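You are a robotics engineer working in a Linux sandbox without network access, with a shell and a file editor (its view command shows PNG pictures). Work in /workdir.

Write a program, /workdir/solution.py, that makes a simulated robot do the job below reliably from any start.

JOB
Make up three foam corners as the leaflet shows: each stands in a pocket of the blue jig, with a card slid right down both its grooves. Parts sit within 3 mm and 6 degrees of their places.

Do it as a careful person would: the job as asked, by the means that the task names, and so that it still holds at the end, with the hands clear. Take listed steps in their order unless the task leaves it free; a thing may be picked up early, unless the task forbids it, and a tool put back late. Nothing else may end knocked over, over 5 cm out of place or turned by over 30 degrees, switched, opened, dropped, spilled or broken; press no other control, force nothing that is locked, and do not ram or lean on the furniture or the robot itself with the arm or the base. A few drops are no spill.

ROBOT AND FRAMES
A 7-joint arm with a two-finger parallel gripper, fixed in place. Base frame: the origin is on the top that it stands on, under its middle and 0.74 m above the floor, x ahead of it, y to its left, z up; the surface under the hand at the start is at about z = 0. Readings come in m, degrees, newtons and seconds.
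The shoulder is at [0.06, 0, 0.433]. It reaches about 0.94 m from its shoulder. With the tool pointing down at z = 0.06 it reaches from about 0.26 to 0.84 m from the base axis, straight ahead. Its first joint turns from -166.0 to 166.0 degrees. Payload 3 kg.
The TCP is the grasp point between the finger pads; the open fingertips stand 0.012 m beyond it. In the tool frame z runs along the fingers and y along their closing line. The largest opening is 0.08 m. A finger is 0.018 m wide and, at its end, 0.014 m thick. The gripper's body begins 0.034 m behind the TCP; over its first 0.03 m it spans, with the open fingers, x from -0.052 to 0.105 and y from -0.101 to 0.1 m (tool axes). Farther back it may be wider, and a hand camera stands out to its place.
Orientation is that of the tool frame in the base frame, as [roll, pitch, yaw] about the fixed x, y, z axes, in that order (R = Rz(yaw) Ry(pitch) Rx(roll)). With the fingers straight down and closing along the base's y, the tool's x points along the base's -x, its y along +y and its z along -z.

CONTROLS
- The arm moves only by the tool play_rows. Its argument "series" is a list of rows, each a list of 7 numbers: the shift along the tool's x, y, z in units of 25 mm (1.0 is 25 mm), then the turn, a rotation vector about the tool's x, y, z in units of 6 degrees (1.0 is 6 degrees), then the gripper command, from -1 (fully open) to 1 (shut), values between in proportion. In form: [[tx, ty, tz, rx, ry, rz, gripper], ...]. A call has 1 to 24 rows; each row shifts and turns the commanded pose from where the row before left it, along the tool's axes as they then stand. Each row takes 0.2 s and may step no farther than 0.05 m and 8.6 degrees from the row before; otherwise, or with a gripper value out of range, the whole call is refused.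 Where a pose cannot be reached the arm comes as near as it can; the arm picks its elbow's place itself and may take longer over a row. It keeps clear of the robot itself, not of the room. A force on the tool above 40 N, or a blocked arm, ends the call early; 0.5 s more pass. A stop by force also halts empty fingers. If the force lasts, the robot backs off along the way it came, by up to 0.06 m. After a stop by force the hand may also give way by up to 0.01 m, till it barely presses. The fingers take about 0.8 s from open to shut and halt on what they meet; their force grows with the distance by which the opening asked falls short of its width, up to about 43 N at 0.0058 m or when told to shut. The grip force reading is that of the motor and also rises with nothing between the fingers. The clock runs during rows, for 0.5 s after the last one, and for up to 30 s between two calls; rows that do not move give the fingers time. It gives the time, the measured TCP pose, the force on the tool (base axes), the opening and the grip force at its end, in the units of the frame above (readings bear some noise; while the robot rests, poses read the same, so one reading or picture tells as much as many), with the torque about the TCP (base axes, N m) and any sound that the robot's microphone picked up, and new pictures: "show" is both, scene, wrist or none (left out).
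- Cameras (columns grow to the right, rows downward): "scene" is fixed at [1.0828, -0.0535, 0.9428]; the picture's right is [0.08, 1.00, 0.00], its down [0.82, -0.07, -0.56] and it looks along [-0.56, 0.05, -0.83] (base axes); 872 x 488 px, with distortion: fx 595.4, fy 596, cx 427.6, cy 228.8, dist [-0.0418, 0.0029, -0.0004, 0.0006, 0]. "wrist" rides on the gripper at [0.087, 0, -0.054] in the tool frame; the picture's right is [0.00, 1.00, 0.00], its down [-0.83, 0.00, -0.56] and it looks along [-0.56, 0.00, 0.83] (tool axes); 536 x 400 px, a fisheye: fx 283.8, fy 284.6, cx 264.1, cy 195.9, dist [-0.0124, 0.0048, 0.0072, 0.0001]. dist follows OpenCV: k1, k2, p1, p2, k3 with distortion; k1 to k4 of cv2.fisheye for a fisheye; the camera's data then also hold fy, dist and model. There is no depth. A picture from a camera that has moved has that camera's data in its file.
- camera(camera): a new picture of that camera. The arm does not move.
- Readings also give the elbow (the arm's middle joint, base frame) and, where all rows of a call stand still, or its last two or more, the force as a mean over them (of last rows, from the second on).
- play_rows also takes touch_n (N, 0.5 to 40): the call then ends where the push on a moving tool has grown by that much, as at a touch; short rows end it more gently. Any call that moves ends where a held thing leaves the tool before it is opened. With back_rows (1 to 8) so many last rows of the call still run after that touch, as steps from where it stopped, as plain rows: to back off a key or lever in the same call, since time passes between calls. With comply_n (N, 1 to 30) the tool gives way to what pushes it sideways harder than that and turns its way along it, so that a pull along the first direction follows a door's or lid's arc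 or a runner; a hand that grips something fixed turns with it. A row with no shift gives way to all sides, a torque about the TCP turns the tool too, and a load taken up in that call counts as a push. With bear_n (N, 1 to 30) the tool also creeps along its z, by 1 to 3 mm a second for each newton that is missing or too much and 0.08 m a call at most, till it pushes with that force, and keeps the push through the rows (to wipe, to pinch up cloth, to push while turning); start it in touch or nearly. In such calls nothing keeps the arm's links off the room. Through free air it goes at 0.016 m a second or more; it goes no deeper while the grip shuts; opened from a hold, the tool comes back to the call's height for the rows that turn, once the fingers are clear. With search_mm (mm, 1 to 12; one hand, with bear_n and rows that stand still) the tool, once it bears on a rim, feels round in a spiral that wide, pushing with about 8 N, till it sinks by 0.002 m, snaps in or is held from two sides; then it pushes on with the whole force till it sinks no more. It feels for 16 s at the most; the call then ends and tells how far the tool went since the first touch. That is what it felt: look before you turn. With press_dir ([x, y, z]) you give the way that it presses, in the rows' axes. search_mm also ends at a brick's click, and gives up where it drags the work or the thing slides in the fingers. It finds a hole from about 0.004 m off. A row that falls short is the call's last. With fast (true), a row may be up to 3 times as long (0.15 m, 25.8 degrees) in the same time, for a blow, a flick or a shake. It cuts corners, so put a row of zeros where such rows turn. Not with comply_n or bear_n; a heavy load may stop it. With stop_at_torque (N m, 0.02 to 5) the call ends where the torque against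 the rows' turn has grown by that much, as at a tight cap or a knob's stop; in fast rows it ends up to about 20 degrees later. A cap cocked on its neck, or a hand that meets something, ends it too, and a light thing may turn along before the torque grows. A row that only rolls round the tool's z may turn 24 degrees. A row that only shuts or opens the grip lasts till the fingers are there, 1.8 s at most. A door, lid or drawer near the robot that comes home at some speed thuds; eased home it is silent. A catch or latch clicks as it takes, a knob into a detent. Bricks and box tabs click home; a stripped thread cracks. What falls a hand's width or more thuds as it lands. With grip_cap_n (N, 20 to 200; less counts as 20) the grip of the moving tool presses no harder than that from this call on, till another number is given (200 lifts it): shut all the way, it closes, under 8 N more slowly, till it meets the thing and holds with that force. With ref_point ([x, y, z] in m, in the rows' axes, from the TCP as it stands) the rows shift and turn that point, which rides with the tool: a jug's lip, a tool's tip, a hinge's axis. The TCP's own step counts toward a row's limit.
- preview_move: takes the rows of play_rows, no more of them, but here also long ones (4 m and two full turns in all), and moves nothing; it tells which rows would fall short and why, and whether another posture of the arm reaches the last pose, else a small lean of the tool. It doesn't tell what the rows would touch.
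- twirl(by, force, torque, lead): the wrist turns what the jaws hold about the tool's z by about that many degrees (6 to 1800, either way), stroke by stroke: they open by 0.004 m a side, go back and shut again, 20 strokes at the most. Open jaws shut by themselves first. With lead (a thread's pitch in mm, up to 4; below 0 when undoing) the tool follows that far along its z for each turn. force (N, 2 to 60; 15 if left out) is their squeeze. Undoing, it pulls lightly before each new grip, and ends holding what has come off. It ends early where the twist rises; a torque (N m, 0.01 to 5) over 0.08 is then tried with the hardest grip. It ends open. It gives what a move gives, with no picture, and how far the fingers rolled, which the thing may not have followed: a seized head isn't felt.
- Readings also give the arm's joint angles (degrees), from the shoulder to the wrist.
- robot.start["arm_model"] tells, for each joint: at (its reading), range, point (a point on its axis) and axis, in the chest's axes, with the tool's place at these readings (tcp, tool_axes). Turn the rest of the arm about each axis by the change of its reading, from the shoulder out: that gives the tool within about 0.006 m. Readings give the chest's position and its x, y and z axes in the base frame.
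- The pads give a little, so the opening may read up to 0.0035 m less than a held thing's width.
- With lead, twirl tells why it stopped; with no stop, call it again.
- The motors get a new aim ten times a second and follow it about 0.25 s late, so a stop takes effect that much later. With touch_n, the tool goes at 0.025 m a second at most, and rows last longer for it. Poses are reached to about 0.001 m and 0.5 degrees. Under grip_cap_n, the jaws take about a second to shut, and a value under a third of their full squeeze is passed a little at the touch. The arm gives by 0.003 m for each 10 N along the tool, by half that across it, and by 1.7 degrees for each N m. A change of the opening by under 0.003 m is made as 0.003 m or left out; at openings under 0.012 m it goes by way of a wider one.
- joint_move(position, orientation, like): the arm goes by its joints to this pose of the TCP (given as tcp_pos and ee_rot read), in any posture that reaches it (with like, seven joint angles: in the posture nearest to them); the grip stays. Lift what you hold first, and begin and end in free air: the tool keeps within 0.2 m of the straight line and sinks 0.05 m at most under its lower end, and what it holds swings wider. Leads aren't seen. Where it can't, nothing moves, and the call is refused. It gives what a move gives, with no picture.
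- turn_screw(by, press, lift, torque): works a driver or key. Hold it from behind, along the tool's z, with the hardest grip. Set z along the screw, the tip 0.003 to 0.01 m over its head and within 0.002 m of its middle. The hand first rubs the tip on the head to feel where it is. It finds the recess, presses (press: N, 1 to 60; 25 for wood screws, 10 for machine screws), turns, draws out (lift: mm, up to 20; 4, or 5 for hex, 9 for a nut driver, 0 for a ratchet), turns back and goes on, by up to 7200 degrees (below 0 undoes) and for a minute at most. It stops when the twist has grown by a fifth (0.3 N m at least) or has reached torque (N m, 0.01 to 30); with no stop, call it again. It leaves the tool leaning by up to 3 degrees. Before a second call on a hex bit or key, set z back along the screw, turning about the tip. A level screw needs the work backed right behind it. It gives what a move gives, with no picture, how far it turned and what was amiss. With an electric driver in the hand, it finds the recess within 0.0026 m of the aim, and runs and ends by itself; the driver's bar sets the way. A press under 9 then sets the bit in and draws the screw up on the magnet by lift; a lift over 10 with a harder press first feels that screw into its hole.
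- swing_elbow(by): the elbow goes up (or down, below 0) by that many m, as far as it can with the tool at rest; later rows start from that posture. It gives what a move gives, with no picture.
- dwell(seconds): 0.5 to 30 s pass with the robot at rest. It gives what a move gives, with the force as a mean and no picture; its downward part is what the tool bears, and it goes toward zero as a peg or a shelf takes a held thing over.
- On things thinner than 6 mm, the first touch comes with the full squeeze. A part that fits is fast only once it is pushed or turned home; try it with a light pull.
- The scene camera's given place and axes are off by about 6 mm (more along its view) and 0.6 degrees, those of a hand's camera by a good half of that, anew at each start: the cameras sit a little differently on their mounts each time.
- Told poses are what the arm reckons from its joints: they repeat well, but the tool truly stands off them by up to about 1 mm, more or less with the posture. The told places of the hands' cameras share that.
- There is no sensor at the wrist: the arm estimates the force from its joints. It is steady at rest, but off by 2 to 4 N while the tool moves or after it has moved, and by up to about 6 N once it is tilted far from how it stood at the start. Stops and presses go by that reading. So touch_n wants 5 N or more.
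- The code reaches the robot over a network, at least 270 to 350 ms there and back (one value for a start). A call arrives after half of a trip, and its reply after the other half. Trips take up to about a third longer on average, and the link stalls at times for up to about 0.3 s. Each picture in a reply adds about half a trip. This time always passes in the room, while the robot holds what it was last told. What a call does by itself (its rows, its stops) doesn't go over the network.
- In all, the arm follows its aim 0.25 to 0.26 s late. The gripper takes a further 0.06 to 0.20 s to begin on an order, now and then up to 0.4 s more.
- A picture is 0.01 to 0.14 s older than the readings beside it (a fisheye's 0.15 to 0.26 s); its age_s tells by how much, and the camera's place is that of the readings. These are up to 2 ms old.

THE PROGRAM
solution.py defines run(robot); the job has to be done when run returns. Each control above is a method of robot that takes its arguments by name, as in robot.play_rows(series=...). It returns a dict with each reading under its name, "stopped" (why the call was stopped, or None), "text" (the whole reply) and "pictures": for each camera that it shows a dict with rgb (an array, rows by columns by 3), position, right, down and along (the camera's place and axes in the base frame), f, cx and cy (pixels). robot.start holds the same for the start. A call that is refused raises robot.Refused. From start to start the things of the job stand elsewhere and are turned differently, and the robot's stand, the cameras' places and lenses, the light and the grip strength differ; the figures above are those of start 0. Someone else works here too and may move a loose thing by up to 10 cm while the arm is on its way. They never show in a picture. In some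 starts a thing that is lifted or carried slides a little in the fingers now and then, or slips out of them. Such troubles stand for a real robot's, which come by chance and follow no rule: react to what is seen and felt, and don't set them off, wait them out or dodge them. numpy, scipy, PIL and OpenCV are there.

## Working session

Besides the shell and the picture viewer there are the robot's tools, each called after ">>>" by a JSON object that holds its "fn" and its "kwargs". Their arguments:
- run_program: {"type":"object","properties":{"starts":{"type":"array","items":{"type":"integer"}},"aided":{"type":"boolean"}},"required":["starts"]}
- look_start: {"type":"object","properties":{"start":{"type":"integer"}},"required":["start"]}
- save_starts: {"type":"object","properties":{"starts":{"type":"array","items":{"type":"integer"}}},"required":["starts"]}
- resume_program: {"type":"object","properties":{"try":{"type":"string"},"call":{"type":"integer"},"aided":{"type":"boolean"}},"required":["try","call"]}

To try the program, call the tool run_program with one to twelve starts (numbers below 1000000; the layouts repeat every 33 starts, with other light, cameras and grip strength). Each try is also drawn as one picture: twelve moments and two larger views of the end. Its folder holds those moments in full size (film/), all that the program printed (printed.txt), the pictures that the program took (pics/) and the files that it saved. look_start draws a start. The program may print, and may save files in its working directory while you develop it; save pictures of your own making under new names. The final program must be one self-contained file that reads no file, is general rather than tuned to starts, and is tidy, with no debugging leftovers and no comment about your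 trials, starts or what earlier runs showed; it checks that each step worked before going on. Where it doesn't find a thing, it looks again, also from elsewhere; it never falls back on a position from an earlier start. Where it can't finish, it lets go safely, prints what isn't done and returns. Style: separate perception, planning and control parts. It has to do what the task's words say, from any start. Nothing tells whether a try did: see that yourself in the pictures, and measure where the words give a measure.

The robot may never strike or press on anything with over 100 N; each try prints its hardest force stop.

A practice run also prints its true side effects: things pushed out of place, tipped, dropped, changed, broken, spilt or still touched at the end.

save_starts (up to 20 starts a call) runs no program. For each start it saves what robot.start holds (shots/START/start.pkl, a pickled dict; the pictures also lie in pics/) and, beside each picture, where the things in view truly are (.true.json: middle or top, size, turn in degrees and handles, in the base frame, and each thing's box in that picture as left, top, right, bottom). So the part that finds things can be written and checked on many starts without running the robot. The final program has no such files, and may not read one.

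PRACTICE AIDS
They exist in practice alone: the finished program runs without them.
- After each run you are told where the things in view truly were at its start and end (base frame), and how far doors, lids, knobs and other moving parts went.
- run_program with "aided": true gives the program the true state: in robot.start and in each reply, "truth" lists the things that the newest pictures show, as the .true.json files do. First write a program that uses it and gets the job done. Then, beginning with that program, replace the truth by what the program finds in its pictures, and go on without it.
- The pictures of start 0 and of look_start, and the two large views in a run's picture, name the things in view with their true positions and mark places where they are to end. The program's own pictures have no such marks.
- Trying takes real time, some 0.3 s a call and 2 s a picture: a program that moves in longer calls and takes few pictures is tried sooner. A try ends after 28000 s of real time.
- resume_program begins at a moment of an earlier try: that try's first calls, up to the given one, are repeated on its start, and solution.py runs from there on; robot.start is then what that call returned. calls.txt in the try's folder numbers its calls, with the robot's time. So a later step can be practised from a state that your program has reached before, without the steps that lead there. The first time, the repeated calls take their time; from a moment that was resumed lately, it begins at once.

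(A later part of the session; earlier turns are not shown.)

View /workdir/tmp/a.png

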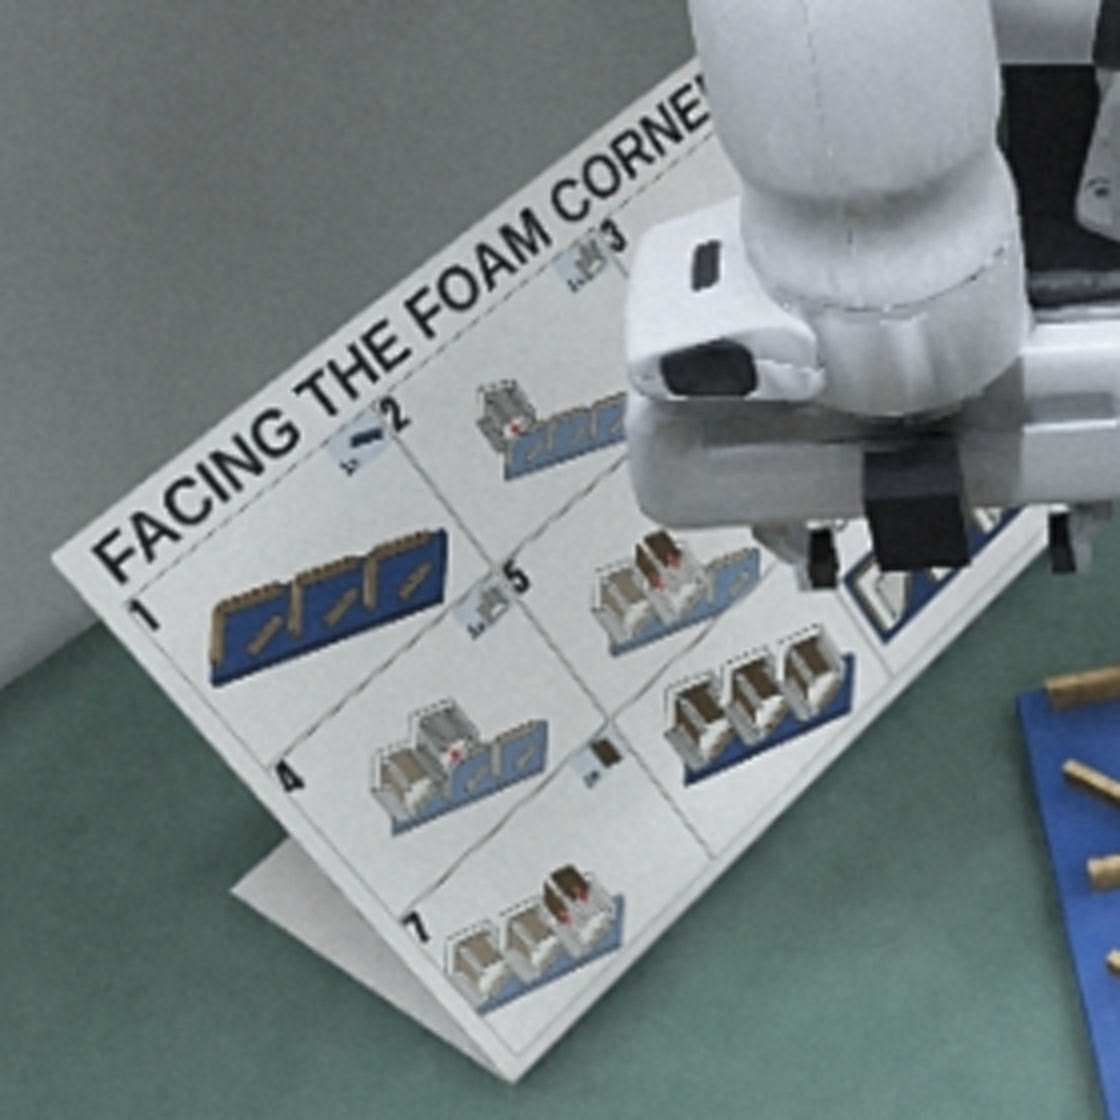

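View /workdir/tmp/b.png

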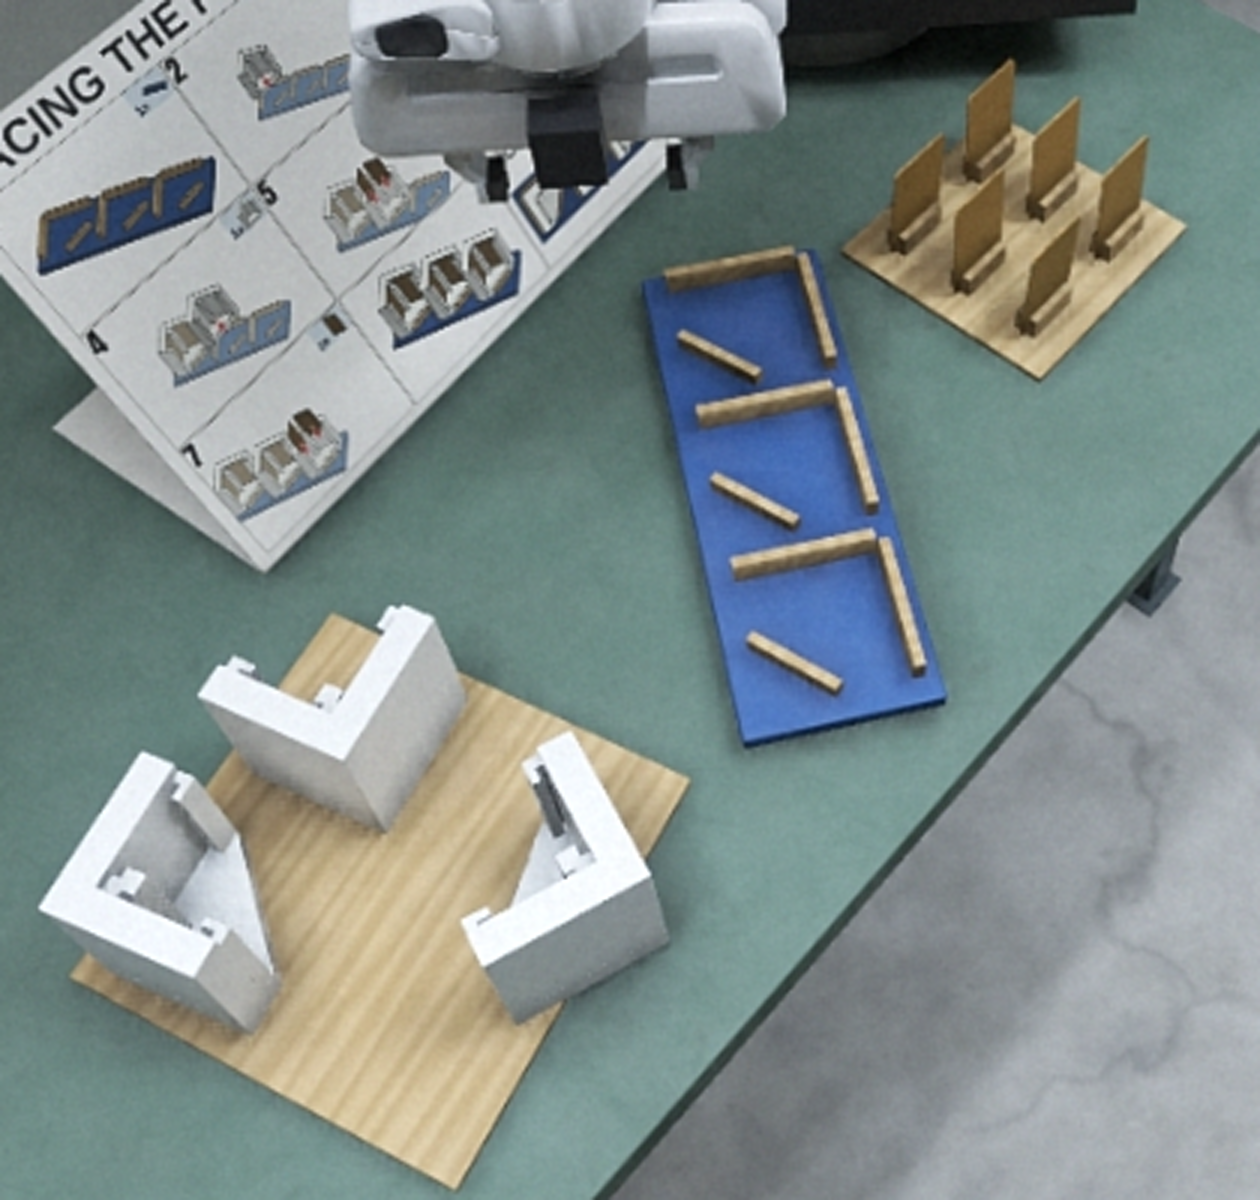

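View /workdir/tmp/m0.png

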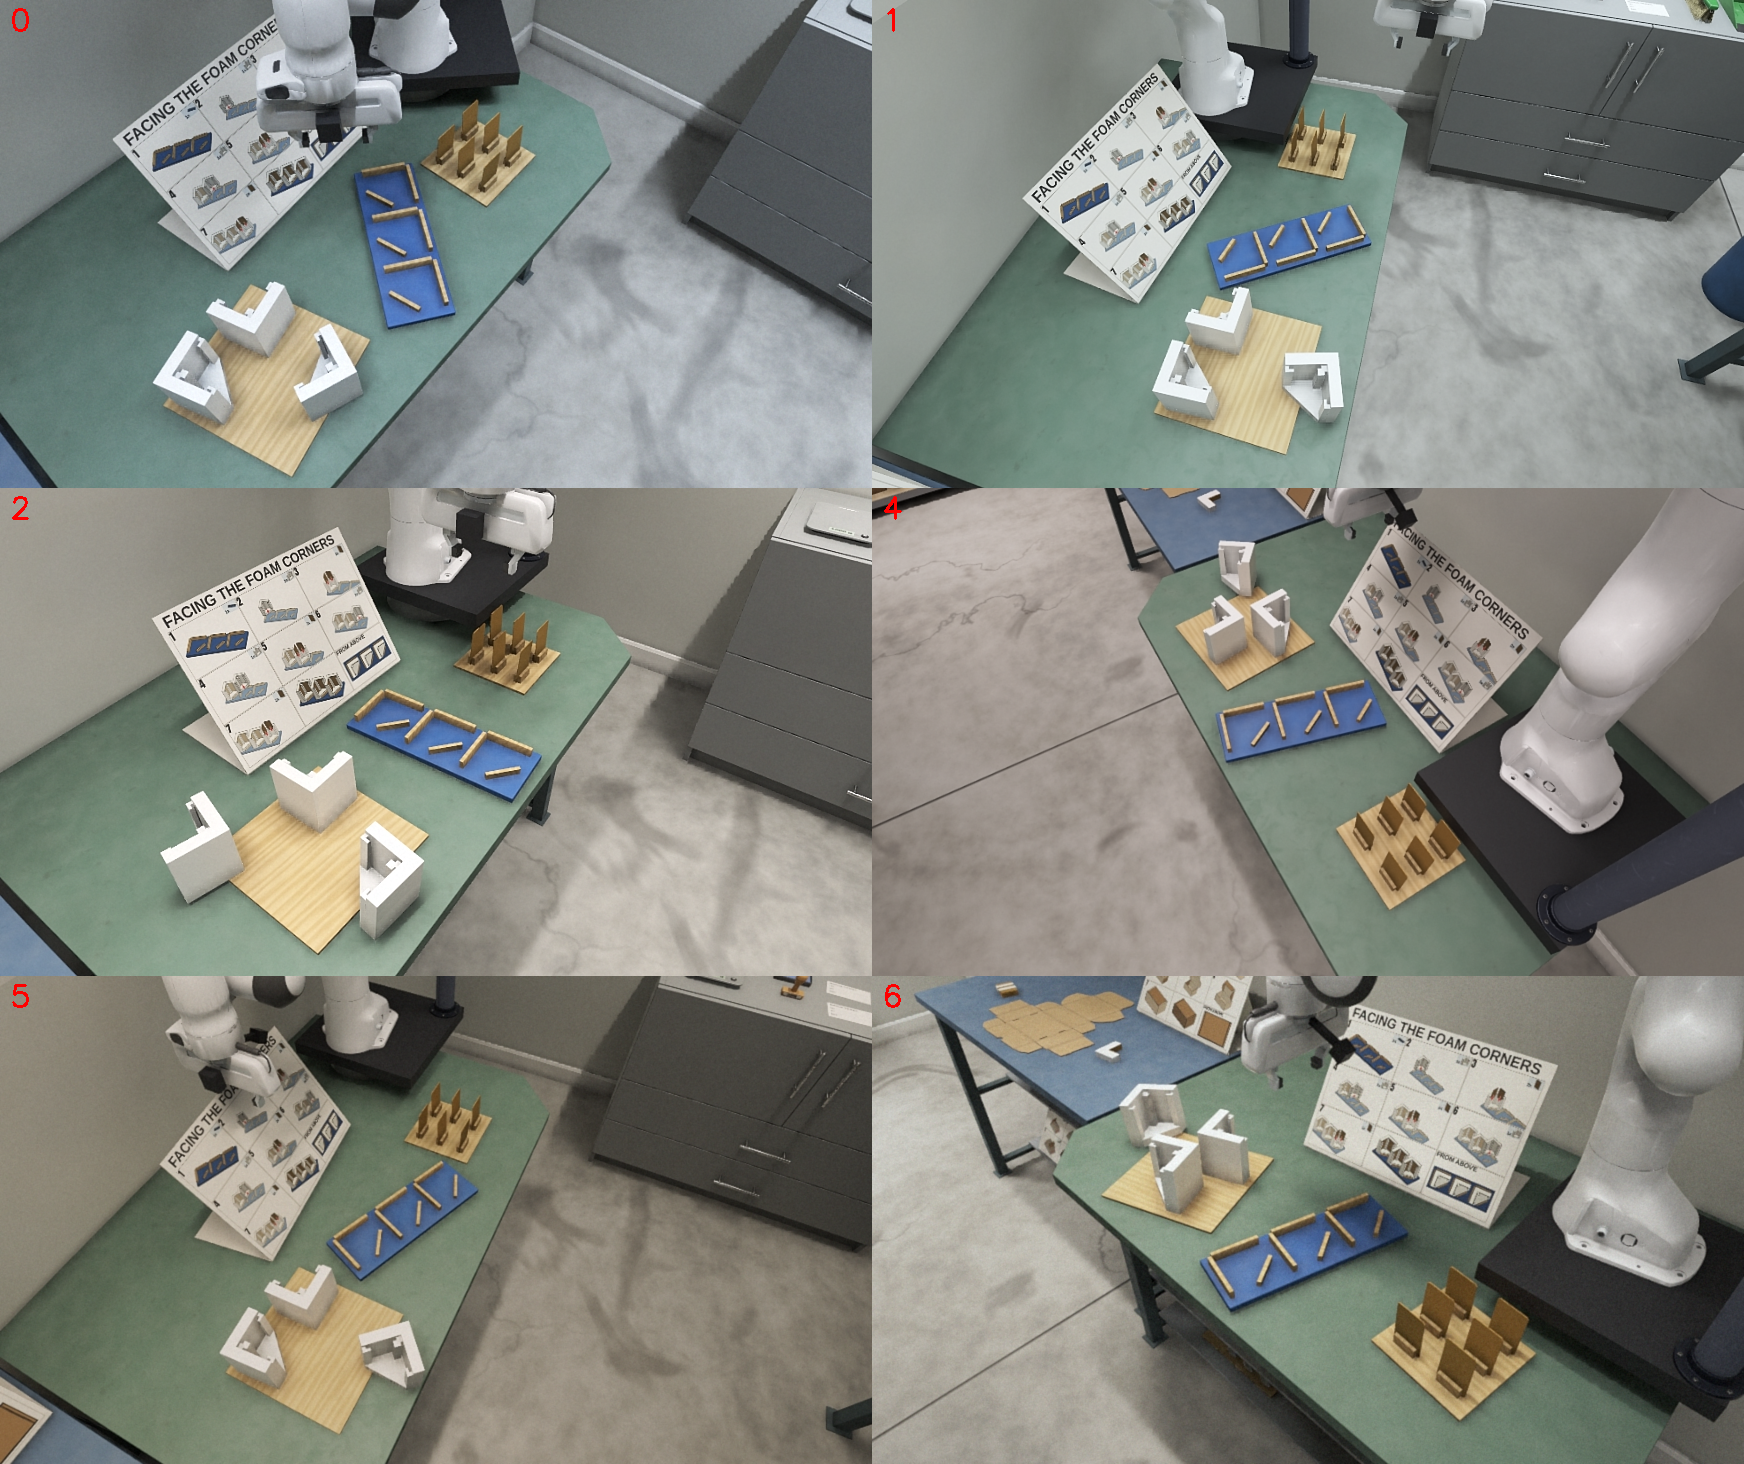

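View /workdir/tmp/m1.png

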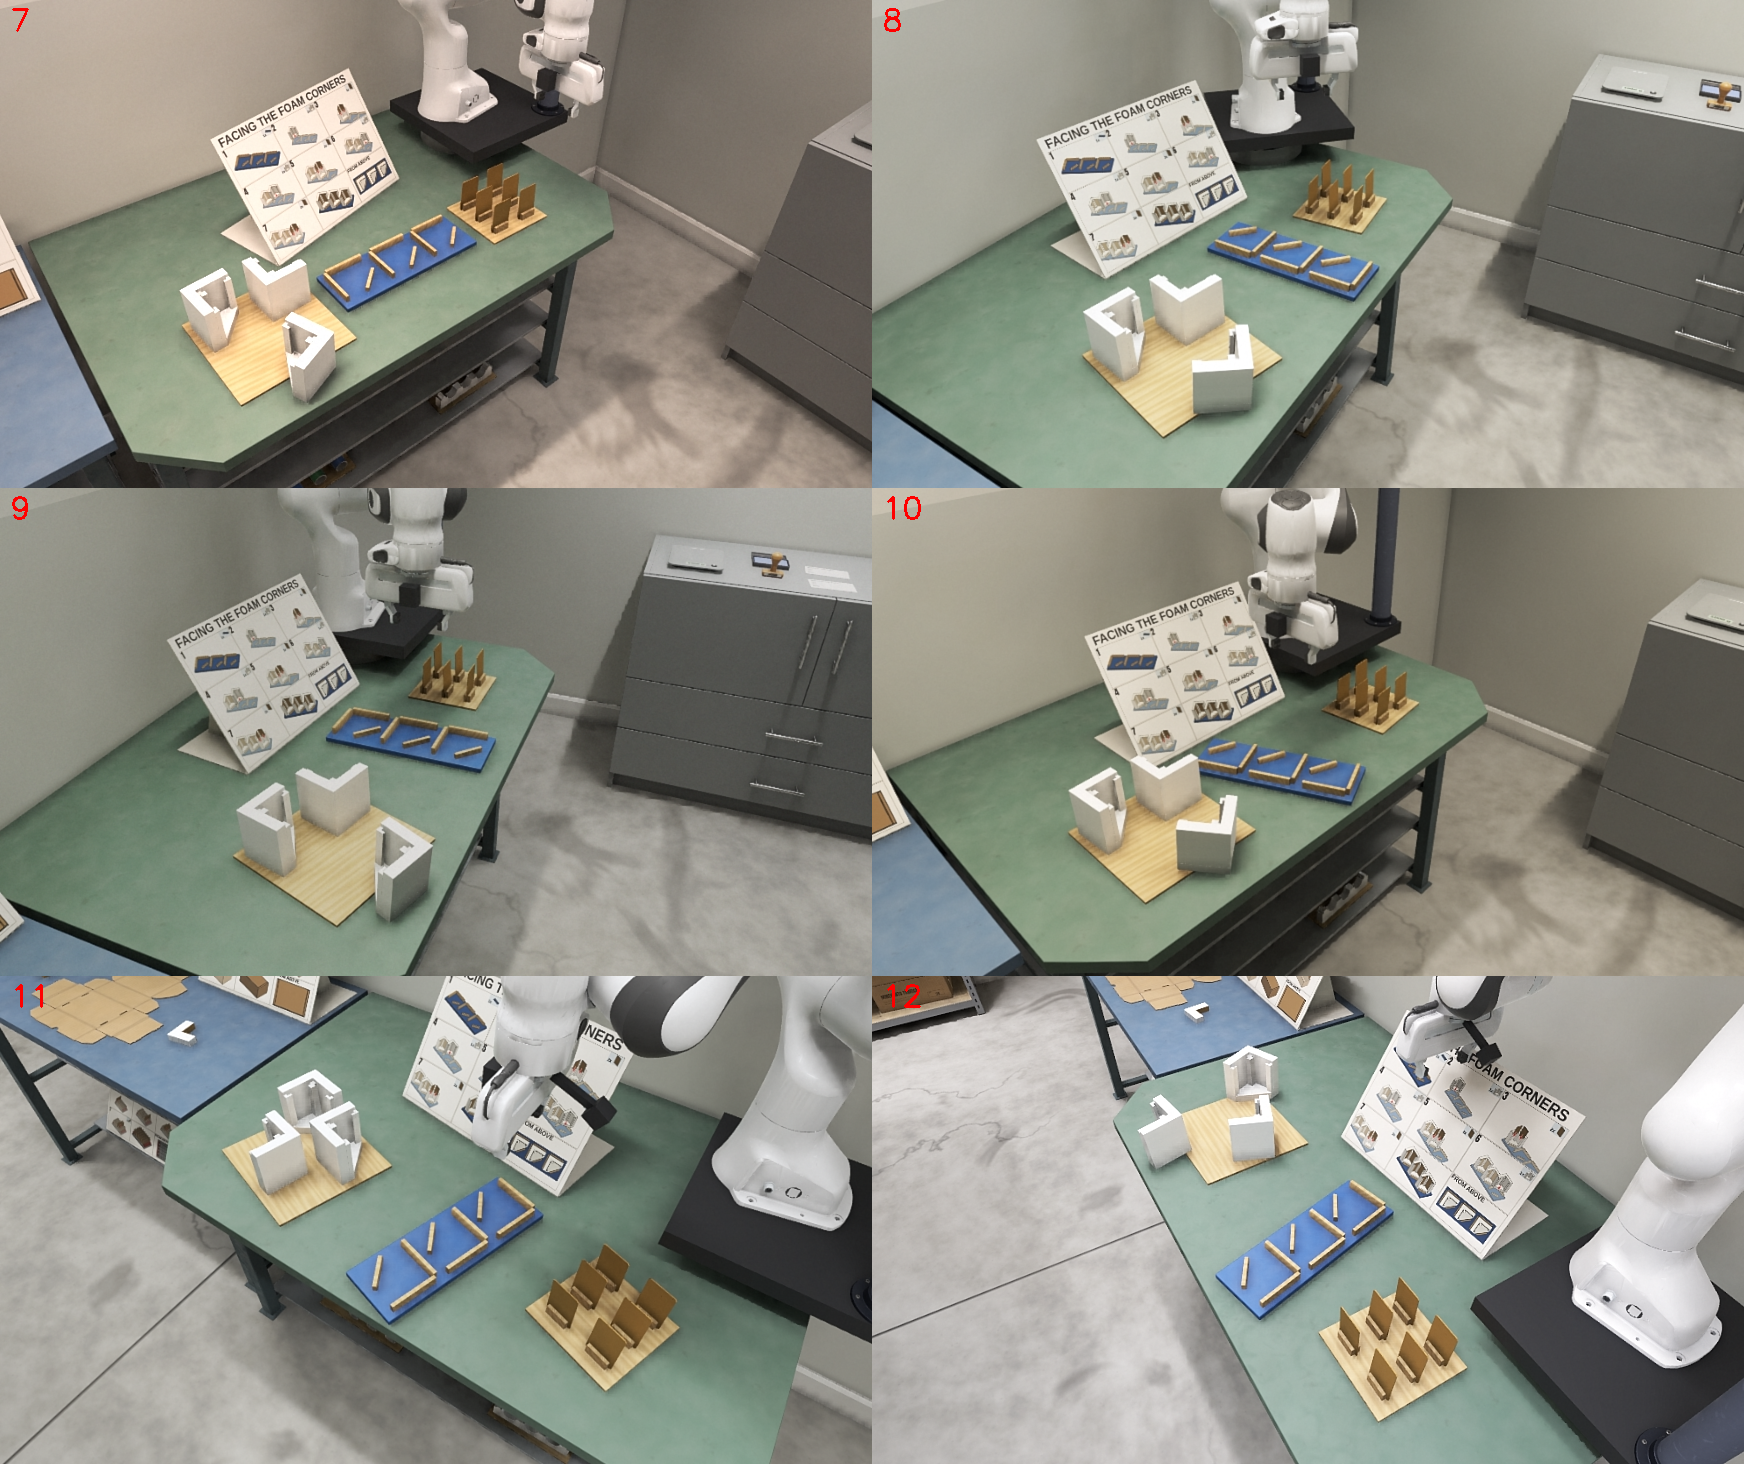

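View /workdir/tmp/m2.png

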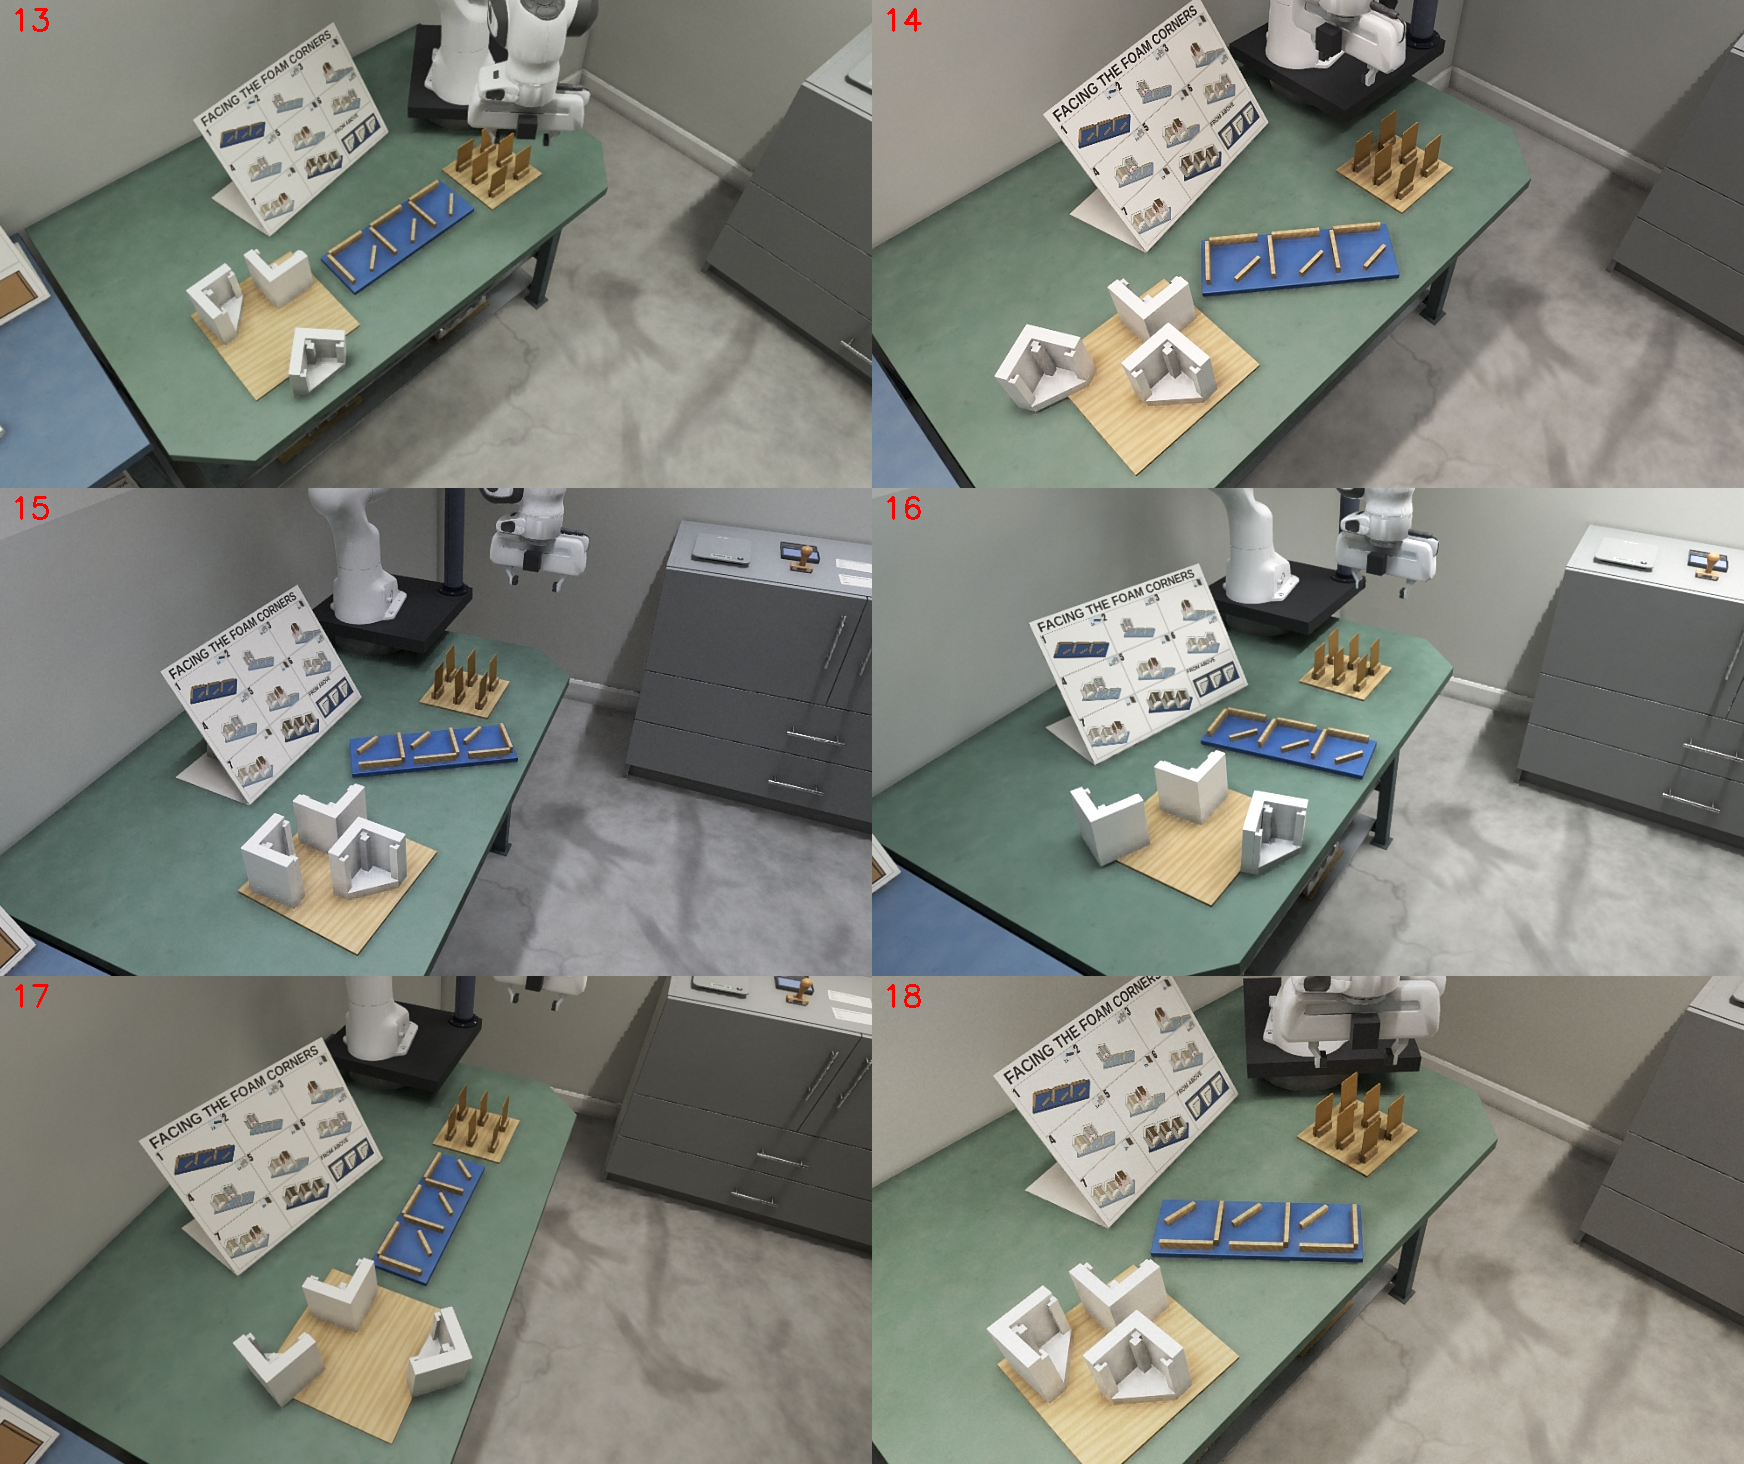

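```bash
cd /workdir; python3 -c "
import json, os, pickle, numpy as np
ids=sorted(int(x) for x in os.listdir('shots') if os.path.exists(f'shots/{x}/start.pkl'))
for i in ids:
    d=pickle.load(open(f'shots/{i}/start.pkl','rb'))
    t=json.load(open(f'shots/{i}/pics/000_scene.true.json'))['things']
    s=f'{i} tcp{d[\"tcp_pos\"]} {d[\"ee_rot\"]} cam{np.round(d[\"pictures\"][\"scene\"][\"position\"],2)} f{d[\"pictures\"][\"scene\"][\"f\"]:.0f} {d[\"pictures\"][\"scene\"][\"rgb\"].shape[:2]} {d[\"pictures\"][\"wrist\"][\"rgb\"].shape[:2]} f{d[\"pictures\"][\"wrist\"][\"f\"]:.0f}\n   '
    for n,a in (('corner jig','J'),('grooved foam corner','F'),('card stand','S'),('corner leaflet','L'),('corner board','B')):
        for x in t:
            if x['name']==n: s+=f' {a}({x[\"centre\"][0]:.2f},{x[\"centre\"][1]:.2f},{x[\"centre\"][2]*1000:.0f},{x[\"yaw\"]:.0f})'
    s+=' n%d'%sum(x['name'].startswith('kraft') for x in t)
    print(s, set(x['name'] for x in t)-{'corner jig','grooved foam corner','card stand','corner leaflet','corner board','kraft facing card'})
"
```

```text
0 tcp[0.4635, -0.1427, 0.2847] [-180.0, 0.0, 180.0] cam[ 1.08 -0.05  0.94] f595 (488, 872) (400, 536) f284
    J(0.47,-0.06,15,8) F(0.73,-0.38,56,153) F(0.63,-0.31,56,-119) F(0.74,-0.20,56,-64) S(0.29,0.12,12,135) L(0.29,-0.32,133,141) B(0.71,-0.29,3,149) n6 set()
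1 tcp[0.0924, 0.4885, 0.3503] [179.9, 0.1, 180.0] cam[0.96 0.47 0.85] f471 (488, 872) (400, 536) f284
    J(0.39,0.30,15,-55) F(0.74,0.23,56,-177) F(0.62,0.23,56,-89) F(0.70,0.42,55,18) S(0.07,0.29,12,180) n6 set()
2 tcp[0.3518, 0.3342, 0.3503] [-180.0, 0.0, 180.0] cam[1.07 0.74 0.77] f585 (488, 872) (400, 536) f284
    J(0.42,0.31,15,93) F(0.85,0.17,56,-16) F(0.66,0.23,56,-91) F(0.74,0.42,55,-6) S(0.12,0.29,12,180) L(0.46,-0.01,133,177) n6 set()
4 tcp[0.5501, 0.0649, 0.3078] [180.0, 0.0, 180.0] cam[-0.12  0.61  0.9 ] f494 (488, 872) (400, 536) f284
    J(0.40,0.31,15,-105) F(0.86,0.23,55,144) F(0.63,0.23,56,-82) F(0.68,0.36,56,99) L(0.40,0.01,133,-180) B(0.69,0.30,3,-174) n6 set()
5 tcp[0.5161, 0.0399, 0.2891] [-180.0, 0.0, 180.0] cam[1.01 0.67 0.93] f502 (488, 872) (400, 536) f284
    J(0.46,0.36,15,157) F(0.86,0.28,56,-176) F(0.73,0.28,56,-88) F(0.78,0.49,54,44) L(0.49,0.03,133,-173) n6 set()
6 tcp[0.5146, 0.2193, 0.2765] [-179.9, 0.0, -179.9] cam[-0.11  0.84  0.74] f613 (488, 872) (400, 536) f284
    J(0.41,0.30,15,-106) F(0.88,0.28,55,-150) F(0.68,0.24,56,-69) F(0.70,0.38,56,112) L(0.44,-0.04,133,-174) B(0.72,0.32,3,-161) n6 set()
7 tcp[0.1032, 0.4117, 0.3032] [-179.9, 0.0, 179.9] cam[1.1  1.22 0.94] f661 (488, 872) (400, 536) f284
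    J(0.47,0.34,15,-180) F(0.85,0.28,56,-175) F(0.73,0.28,56,-87) F(0.79,0.48,55,24) S(0.17,0.34,12,179) n6 set()
8 tcp[0.4847, -0.0128, 0.345] [-180.0, 0.0, 180.0] cam[ 1.64 -0.33  0.79] f661 (488, 872) (400, 536) f284
    J(0.55,-0.05,15,-134) F(0.76,-0.39,56,123) F(0.70,-0.28,56,-149) F(0.88,-0.25,57,-95) S(0.37,0.11,12,140) L(0.32,-0.32,133,127) n6 set()
9 tcp[0.4134, 0.3642, 0.2981] [-180.0, 0.0, -180.0] cam[1.47 0.8  0.78] f661 (488, 872) (400, 536) f284
    J(0.39,0.33,15,92) F(0.78,0.26,56,168) F(0.66,0.30,56,-104) F(0.80,0.47,54,-18) S(0.12,0.34,12,180) L(0.40,0.00,133,175) B(0.74,0.34,3,164) n6 set()
10 tcp[0.3735, 0.3616, 0.2696] [-180.0, -0.1, -180.0] cam[1.18 1.16 0.82] f661 (488, 872) (400, 536) f284
    J(0.42,0.36,15,-65) F(0.76,0.28,56,-176) F(0.63,0.28,56,-88) F(0.67,0.45,58,-48) S(0.08,0.34,12,-174) L(0.40,0.06,133,-179) B(0.69,0.34,3,180) n6 set()
11 tcp[0.3565, 0.3548, 0.3114] [180.0, 0.0, 180.0] cam[0.14 0.88 0.8 ] f576 (488, 872) (400, 536) f284
    J(0.45,0.36,15,73) F(0.84,0.27,56,166) F(0.72,0.31,56,-106) F(0.82,0.40,56,75) S(0.17,0.35,12,161) L(0.53,0.02,133,169) n6 set()
12 tcp[0.4844, 0.0374, 0.2668] [-180.0, 0.1, -179.9] cam[-0.13  0.68  0.81] f550 (488, 872) (400, 536) f284
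    J(0.43,0.34,15,104) F(0.89,0.23,56,-156) F(0.73,0.31,56,69) F(0.82,0.49,53,99) L(0.46,0.01,133,-175) n6 set()
13 tcp[0.4731, 0.1079, 0.3188] [-180.0, 0.1, -180.0] cam[ 1.37 -0.01  1.15] f661 (488, 872) (400, 536) f284
    J(0.46,-0.13,15,135) F(0.69,-0.45,56,139) F(0.61,-0.36,56,-133) F(0.81,-0.24,52,92) S(0.26,0.08,12,135) n6 set()
14 tcp[0.2706, 0.3119, 0.3198] [180.0, 0.0, -180.0] cam[0.92 0.86 0.91] f638 (488, 872) (400, 536) f284
    J(0.43,0.36,15,140) F(0.87,0.26,56,119) F(0.68,0.28,56,-88) F(0.74,0.40,56,93) S(0.12,0.34,12,180) L(0.43,0.00,133,-166) n6 set()
15 tcp[0.1349, 0.4735, 0.2942] [180.0, 0.0, -180.0] cam[1.45 0.8  0.88] f661 (488, 872) (400, 536) f284
    J(0.42,0.35,15,-58) F(0.85,0.27,56,177) F(0.72,0.29,56,-95) F(0.80,0.40,56,86) S(0.17,0.34,12,180) n6 set()
16 tcp[0.2816, 0.4522, 0.2943] [-180.0, 0.0, -179.9] cam[1.45 0.9  0.81] f661 (488, 872) (400, 536) f284
    J(0.49,0.36,15,100) F(0.88,0.23,56,-115) F(0.74,0.30,56,-88) F(0.78,0.49,53,110) S(0.17,0.34,12,180) n6 set()
17 tcp[0.0166, 0.3973, 0.2838] [-179.9, 0.1, 179.9] cam[1.1  0.6  0.81] f496 (488, 872) (400, 536) f284
    J(0.47,0.34,15,-180) F(0.88,0.25,56,-111) F(0.73,0.28,56,-88) F(0.78,0.47,56,-48) S(0.17,0.34,12,180) n6 set()
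18 tcp[0.4848, 0.0188, 0.3383] [180.0, 0.0, 180.0] cam[ 1.2  -0.12  0.82] f640 (488, 872) (400, 536) f284
    J(0.49,-0.12,15,-96) F(0.72,-0.42,56,137) F(0.64,-0.33,56,-135) F(0.77,-0.29,56,46) S(0.26,0.08,12,135) n6 set()
19 tcp[0.4603, 0.0283, 0.3514] [-180.0, -0.1, 179.9] cam[-0.06  0.59  0.89] f497 (488, 872) (400, 536) f284
    J(0.50,0.36,15,50) F(0.86,0.28,56,-176) F(0.73,0.28,56,-88) F(0.80,0.40,56,93) L(0.51,0.03,133,-178) n6 set()
20 tcp[0.0708, 0.4525, 0.2735] [179.8, 0.0, 180.0] cam[1.04 0.77 0.72] f545 (488, 872) (400, 536) f284
    J(0.45,0.30,15,144) F(0.86,0.23,56,-176) F(0.73,0.23,56,-88) F(0.78,0.42,55,50) S(0.17,0.29,12,180) n6 set()
21 tcp[0.3752, 0.3312, 0.2556] [-180.0, 0.0, 180.0] cam[1.06 0.7  0.83] f518 (488, 872) (400, 536) f284
    J(0.42,0.37,15,-101) F(0.85,0.27,55,134) F(0.65,0.29,56,-88) F(0.69,0.49,56,137) S(0.12,0.34,12,180) L(0.48,0.02,133,175) B(0.71,0.35,3,180) n6 set()
22 tcp[0.4883, 0.2728, 0.2616] [-180.0, 0.0, 180.0] cam[-0.16  0.57  0.79] f546 (488, 872) (400, 536) f284
    J(0.43,0.37,15,77) F(0.85,0.33,56,-170) F(0.72,0.32,56,-82) F(0.77,0.45,56,99) S(0.17,0.34,12,180) L(0.54,0.04,133,-177) B(0.78,0.39,3,-174) n6 set()
23 tcp[0.4842, 0.0394, 0.2966] [-180.0, 0.1, 179.9] cam[-0.26  1.13  0.8 ] f661 (488, 872) (400, 536) f284
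    J(0.50,0.37,15,-61) F(0.91,0.25,56,82) F(0.72,0.28,56,-89) F(0.79,0.46,56,-142) L(0.47,0.05,133,172) n6 set()
24 tcp[0.337, 0.2917, 0.2692] [-180.0, 0.0, 180.0] cam[1.28 0.93 1.12] f661 (488, 872) (400, 536) f284
    J(0.40,0.30,15,10) F(0.90,0.25,54,137) F(0.67,0.28,56,-89) F(0.74,0.46,56,-131) S(0.12,0.34,12,180) L(0.44,0.04,133,-172) n6 set()
25 tcp[0.4997, 0.2516, 0.2554] [-180.0, -0.1, 179.9] cam[-0.12  0.8   0.68] f640 (488, 872) (400, 536) f284
    J(0.45,0.29,15,73) F(0.86,0.23,56,-176) F(0.73,0.23,56,-88) F(0.78,0.42,56,147) S(0.17,0.29,12,180) L(0.45,-0.03,133,-176) B(0.80,0.29,3,180) n6 set()
26 tcp[0.2481, 0.3532, 0.2962] [-179.9, 0.0, -179.7] cam[1.16 0.92 0.67] f654 (488, 872) (400, 536) f284
    J(0.41,0.34,15,-180) F(0.91,0.26,53,20) F(0.68,0.28,56,-88) F(0.79,0.47,55,55) S(0.12,0.34,12,180) L(0.42,0.02,133,-175) n6 set()
27 tcp[0.4683, 0.3067, 0.3498] [180.0, 0.0, -180.0] cam[-0.56  0.75  0.84] f661 (488, 872) (400, 536) f284
    J(0.41,0.32,15,-155) F(0.88,0.23,55,-100) F(0.67,0.25,56,-88) F(0.74,0.38,56,93) L(0.40,-0.05,133,-177) B(0.74,0.31,3,180) n6 set()
28 tcp[0.2361, 0.4243, 0.3357] [179.9, 0.0, 179.9] cam[0.95 0.66 0.91] f537 (488, 872) (400, 536) f284
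    J(0.47,0.34,15,-180) F(0.86,0.28,56,-176) F(0.73,0.28,56,-88) F(0.77,0.46,57,-62) S(0.17,0.34,12,180) n6 set()
29 tcp[0.4552, 0.3259, 0.3459] [-179.9, 0.1, -179.9] cam[0.95 0.77 0.8 ] f560 (488, 872) (400, 536) f284
    J(0.42,0.31,15,-159) F(0.81,0.28,56,-176) F(0.68,0.28,56,-88) F(0.74,0.40,56,93) L(0.40,0.04,133,172) B(0.74,0.34,3,-180) n6 set()
30 tcp[0.4301, 0.317, 0.2609] [180.0, 0.0, -179.9] cam[-0.38  0.54  0.64] f622 (488, 872) (400, 536) f284
    J(0.36,0.34,15,-180) F(0.75,0.29,56,-175) F(0.62,0.29,56,-87) F(0.64,0.47,56,-116) S(0.07,0.33,12,-168) L(0.43,0.03,133,-178) B(0.68,0.35,3,-179) n6 set()
31 tcp[0.3909, 0.3559, 0.3459] [179.9, 0.0, -180.0] cam[-0.56  0.75  0.88] f661 (488, 872) (400, 536) f284
    J(0.38,0.32,15,-93) F(0.81,0.23,56,-176) F(0.68,0.23,56,-88) F(0.74,0.44,54,165) S(0.12,0.29,12,180) n6 set()
32 tcp[0.0033, 0.4783, 0.2796] [179.8, 0.0, -179.9] cam[0.89 0.77 0.88] f482 (488, 872) (400, 536) f284
    J(0.34,0.34,15,71) F(0.72,0.27,56,163) F(0.60,0.32,56,-109) F(0.74,0.47,55,-28) S(0.07,0.34,12,180) n6 set()
36 tcp[0.4722, 0.193, 0.2685] [180.0, 0.0, 180.0] cam[1.38 0.62 1.  ] f661 (488, 872) (400, 536) f284
    J(0.46,0.36,15,-62) F(0.83,0.27,56,-178) F(0.71,0.28,56,-90) F(0.75,0.47,55,-61) S(0.18,0.34,12,-176) L(0.50,0.03,133,173) B(0.77,0.34,3,178) n6 set()
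```

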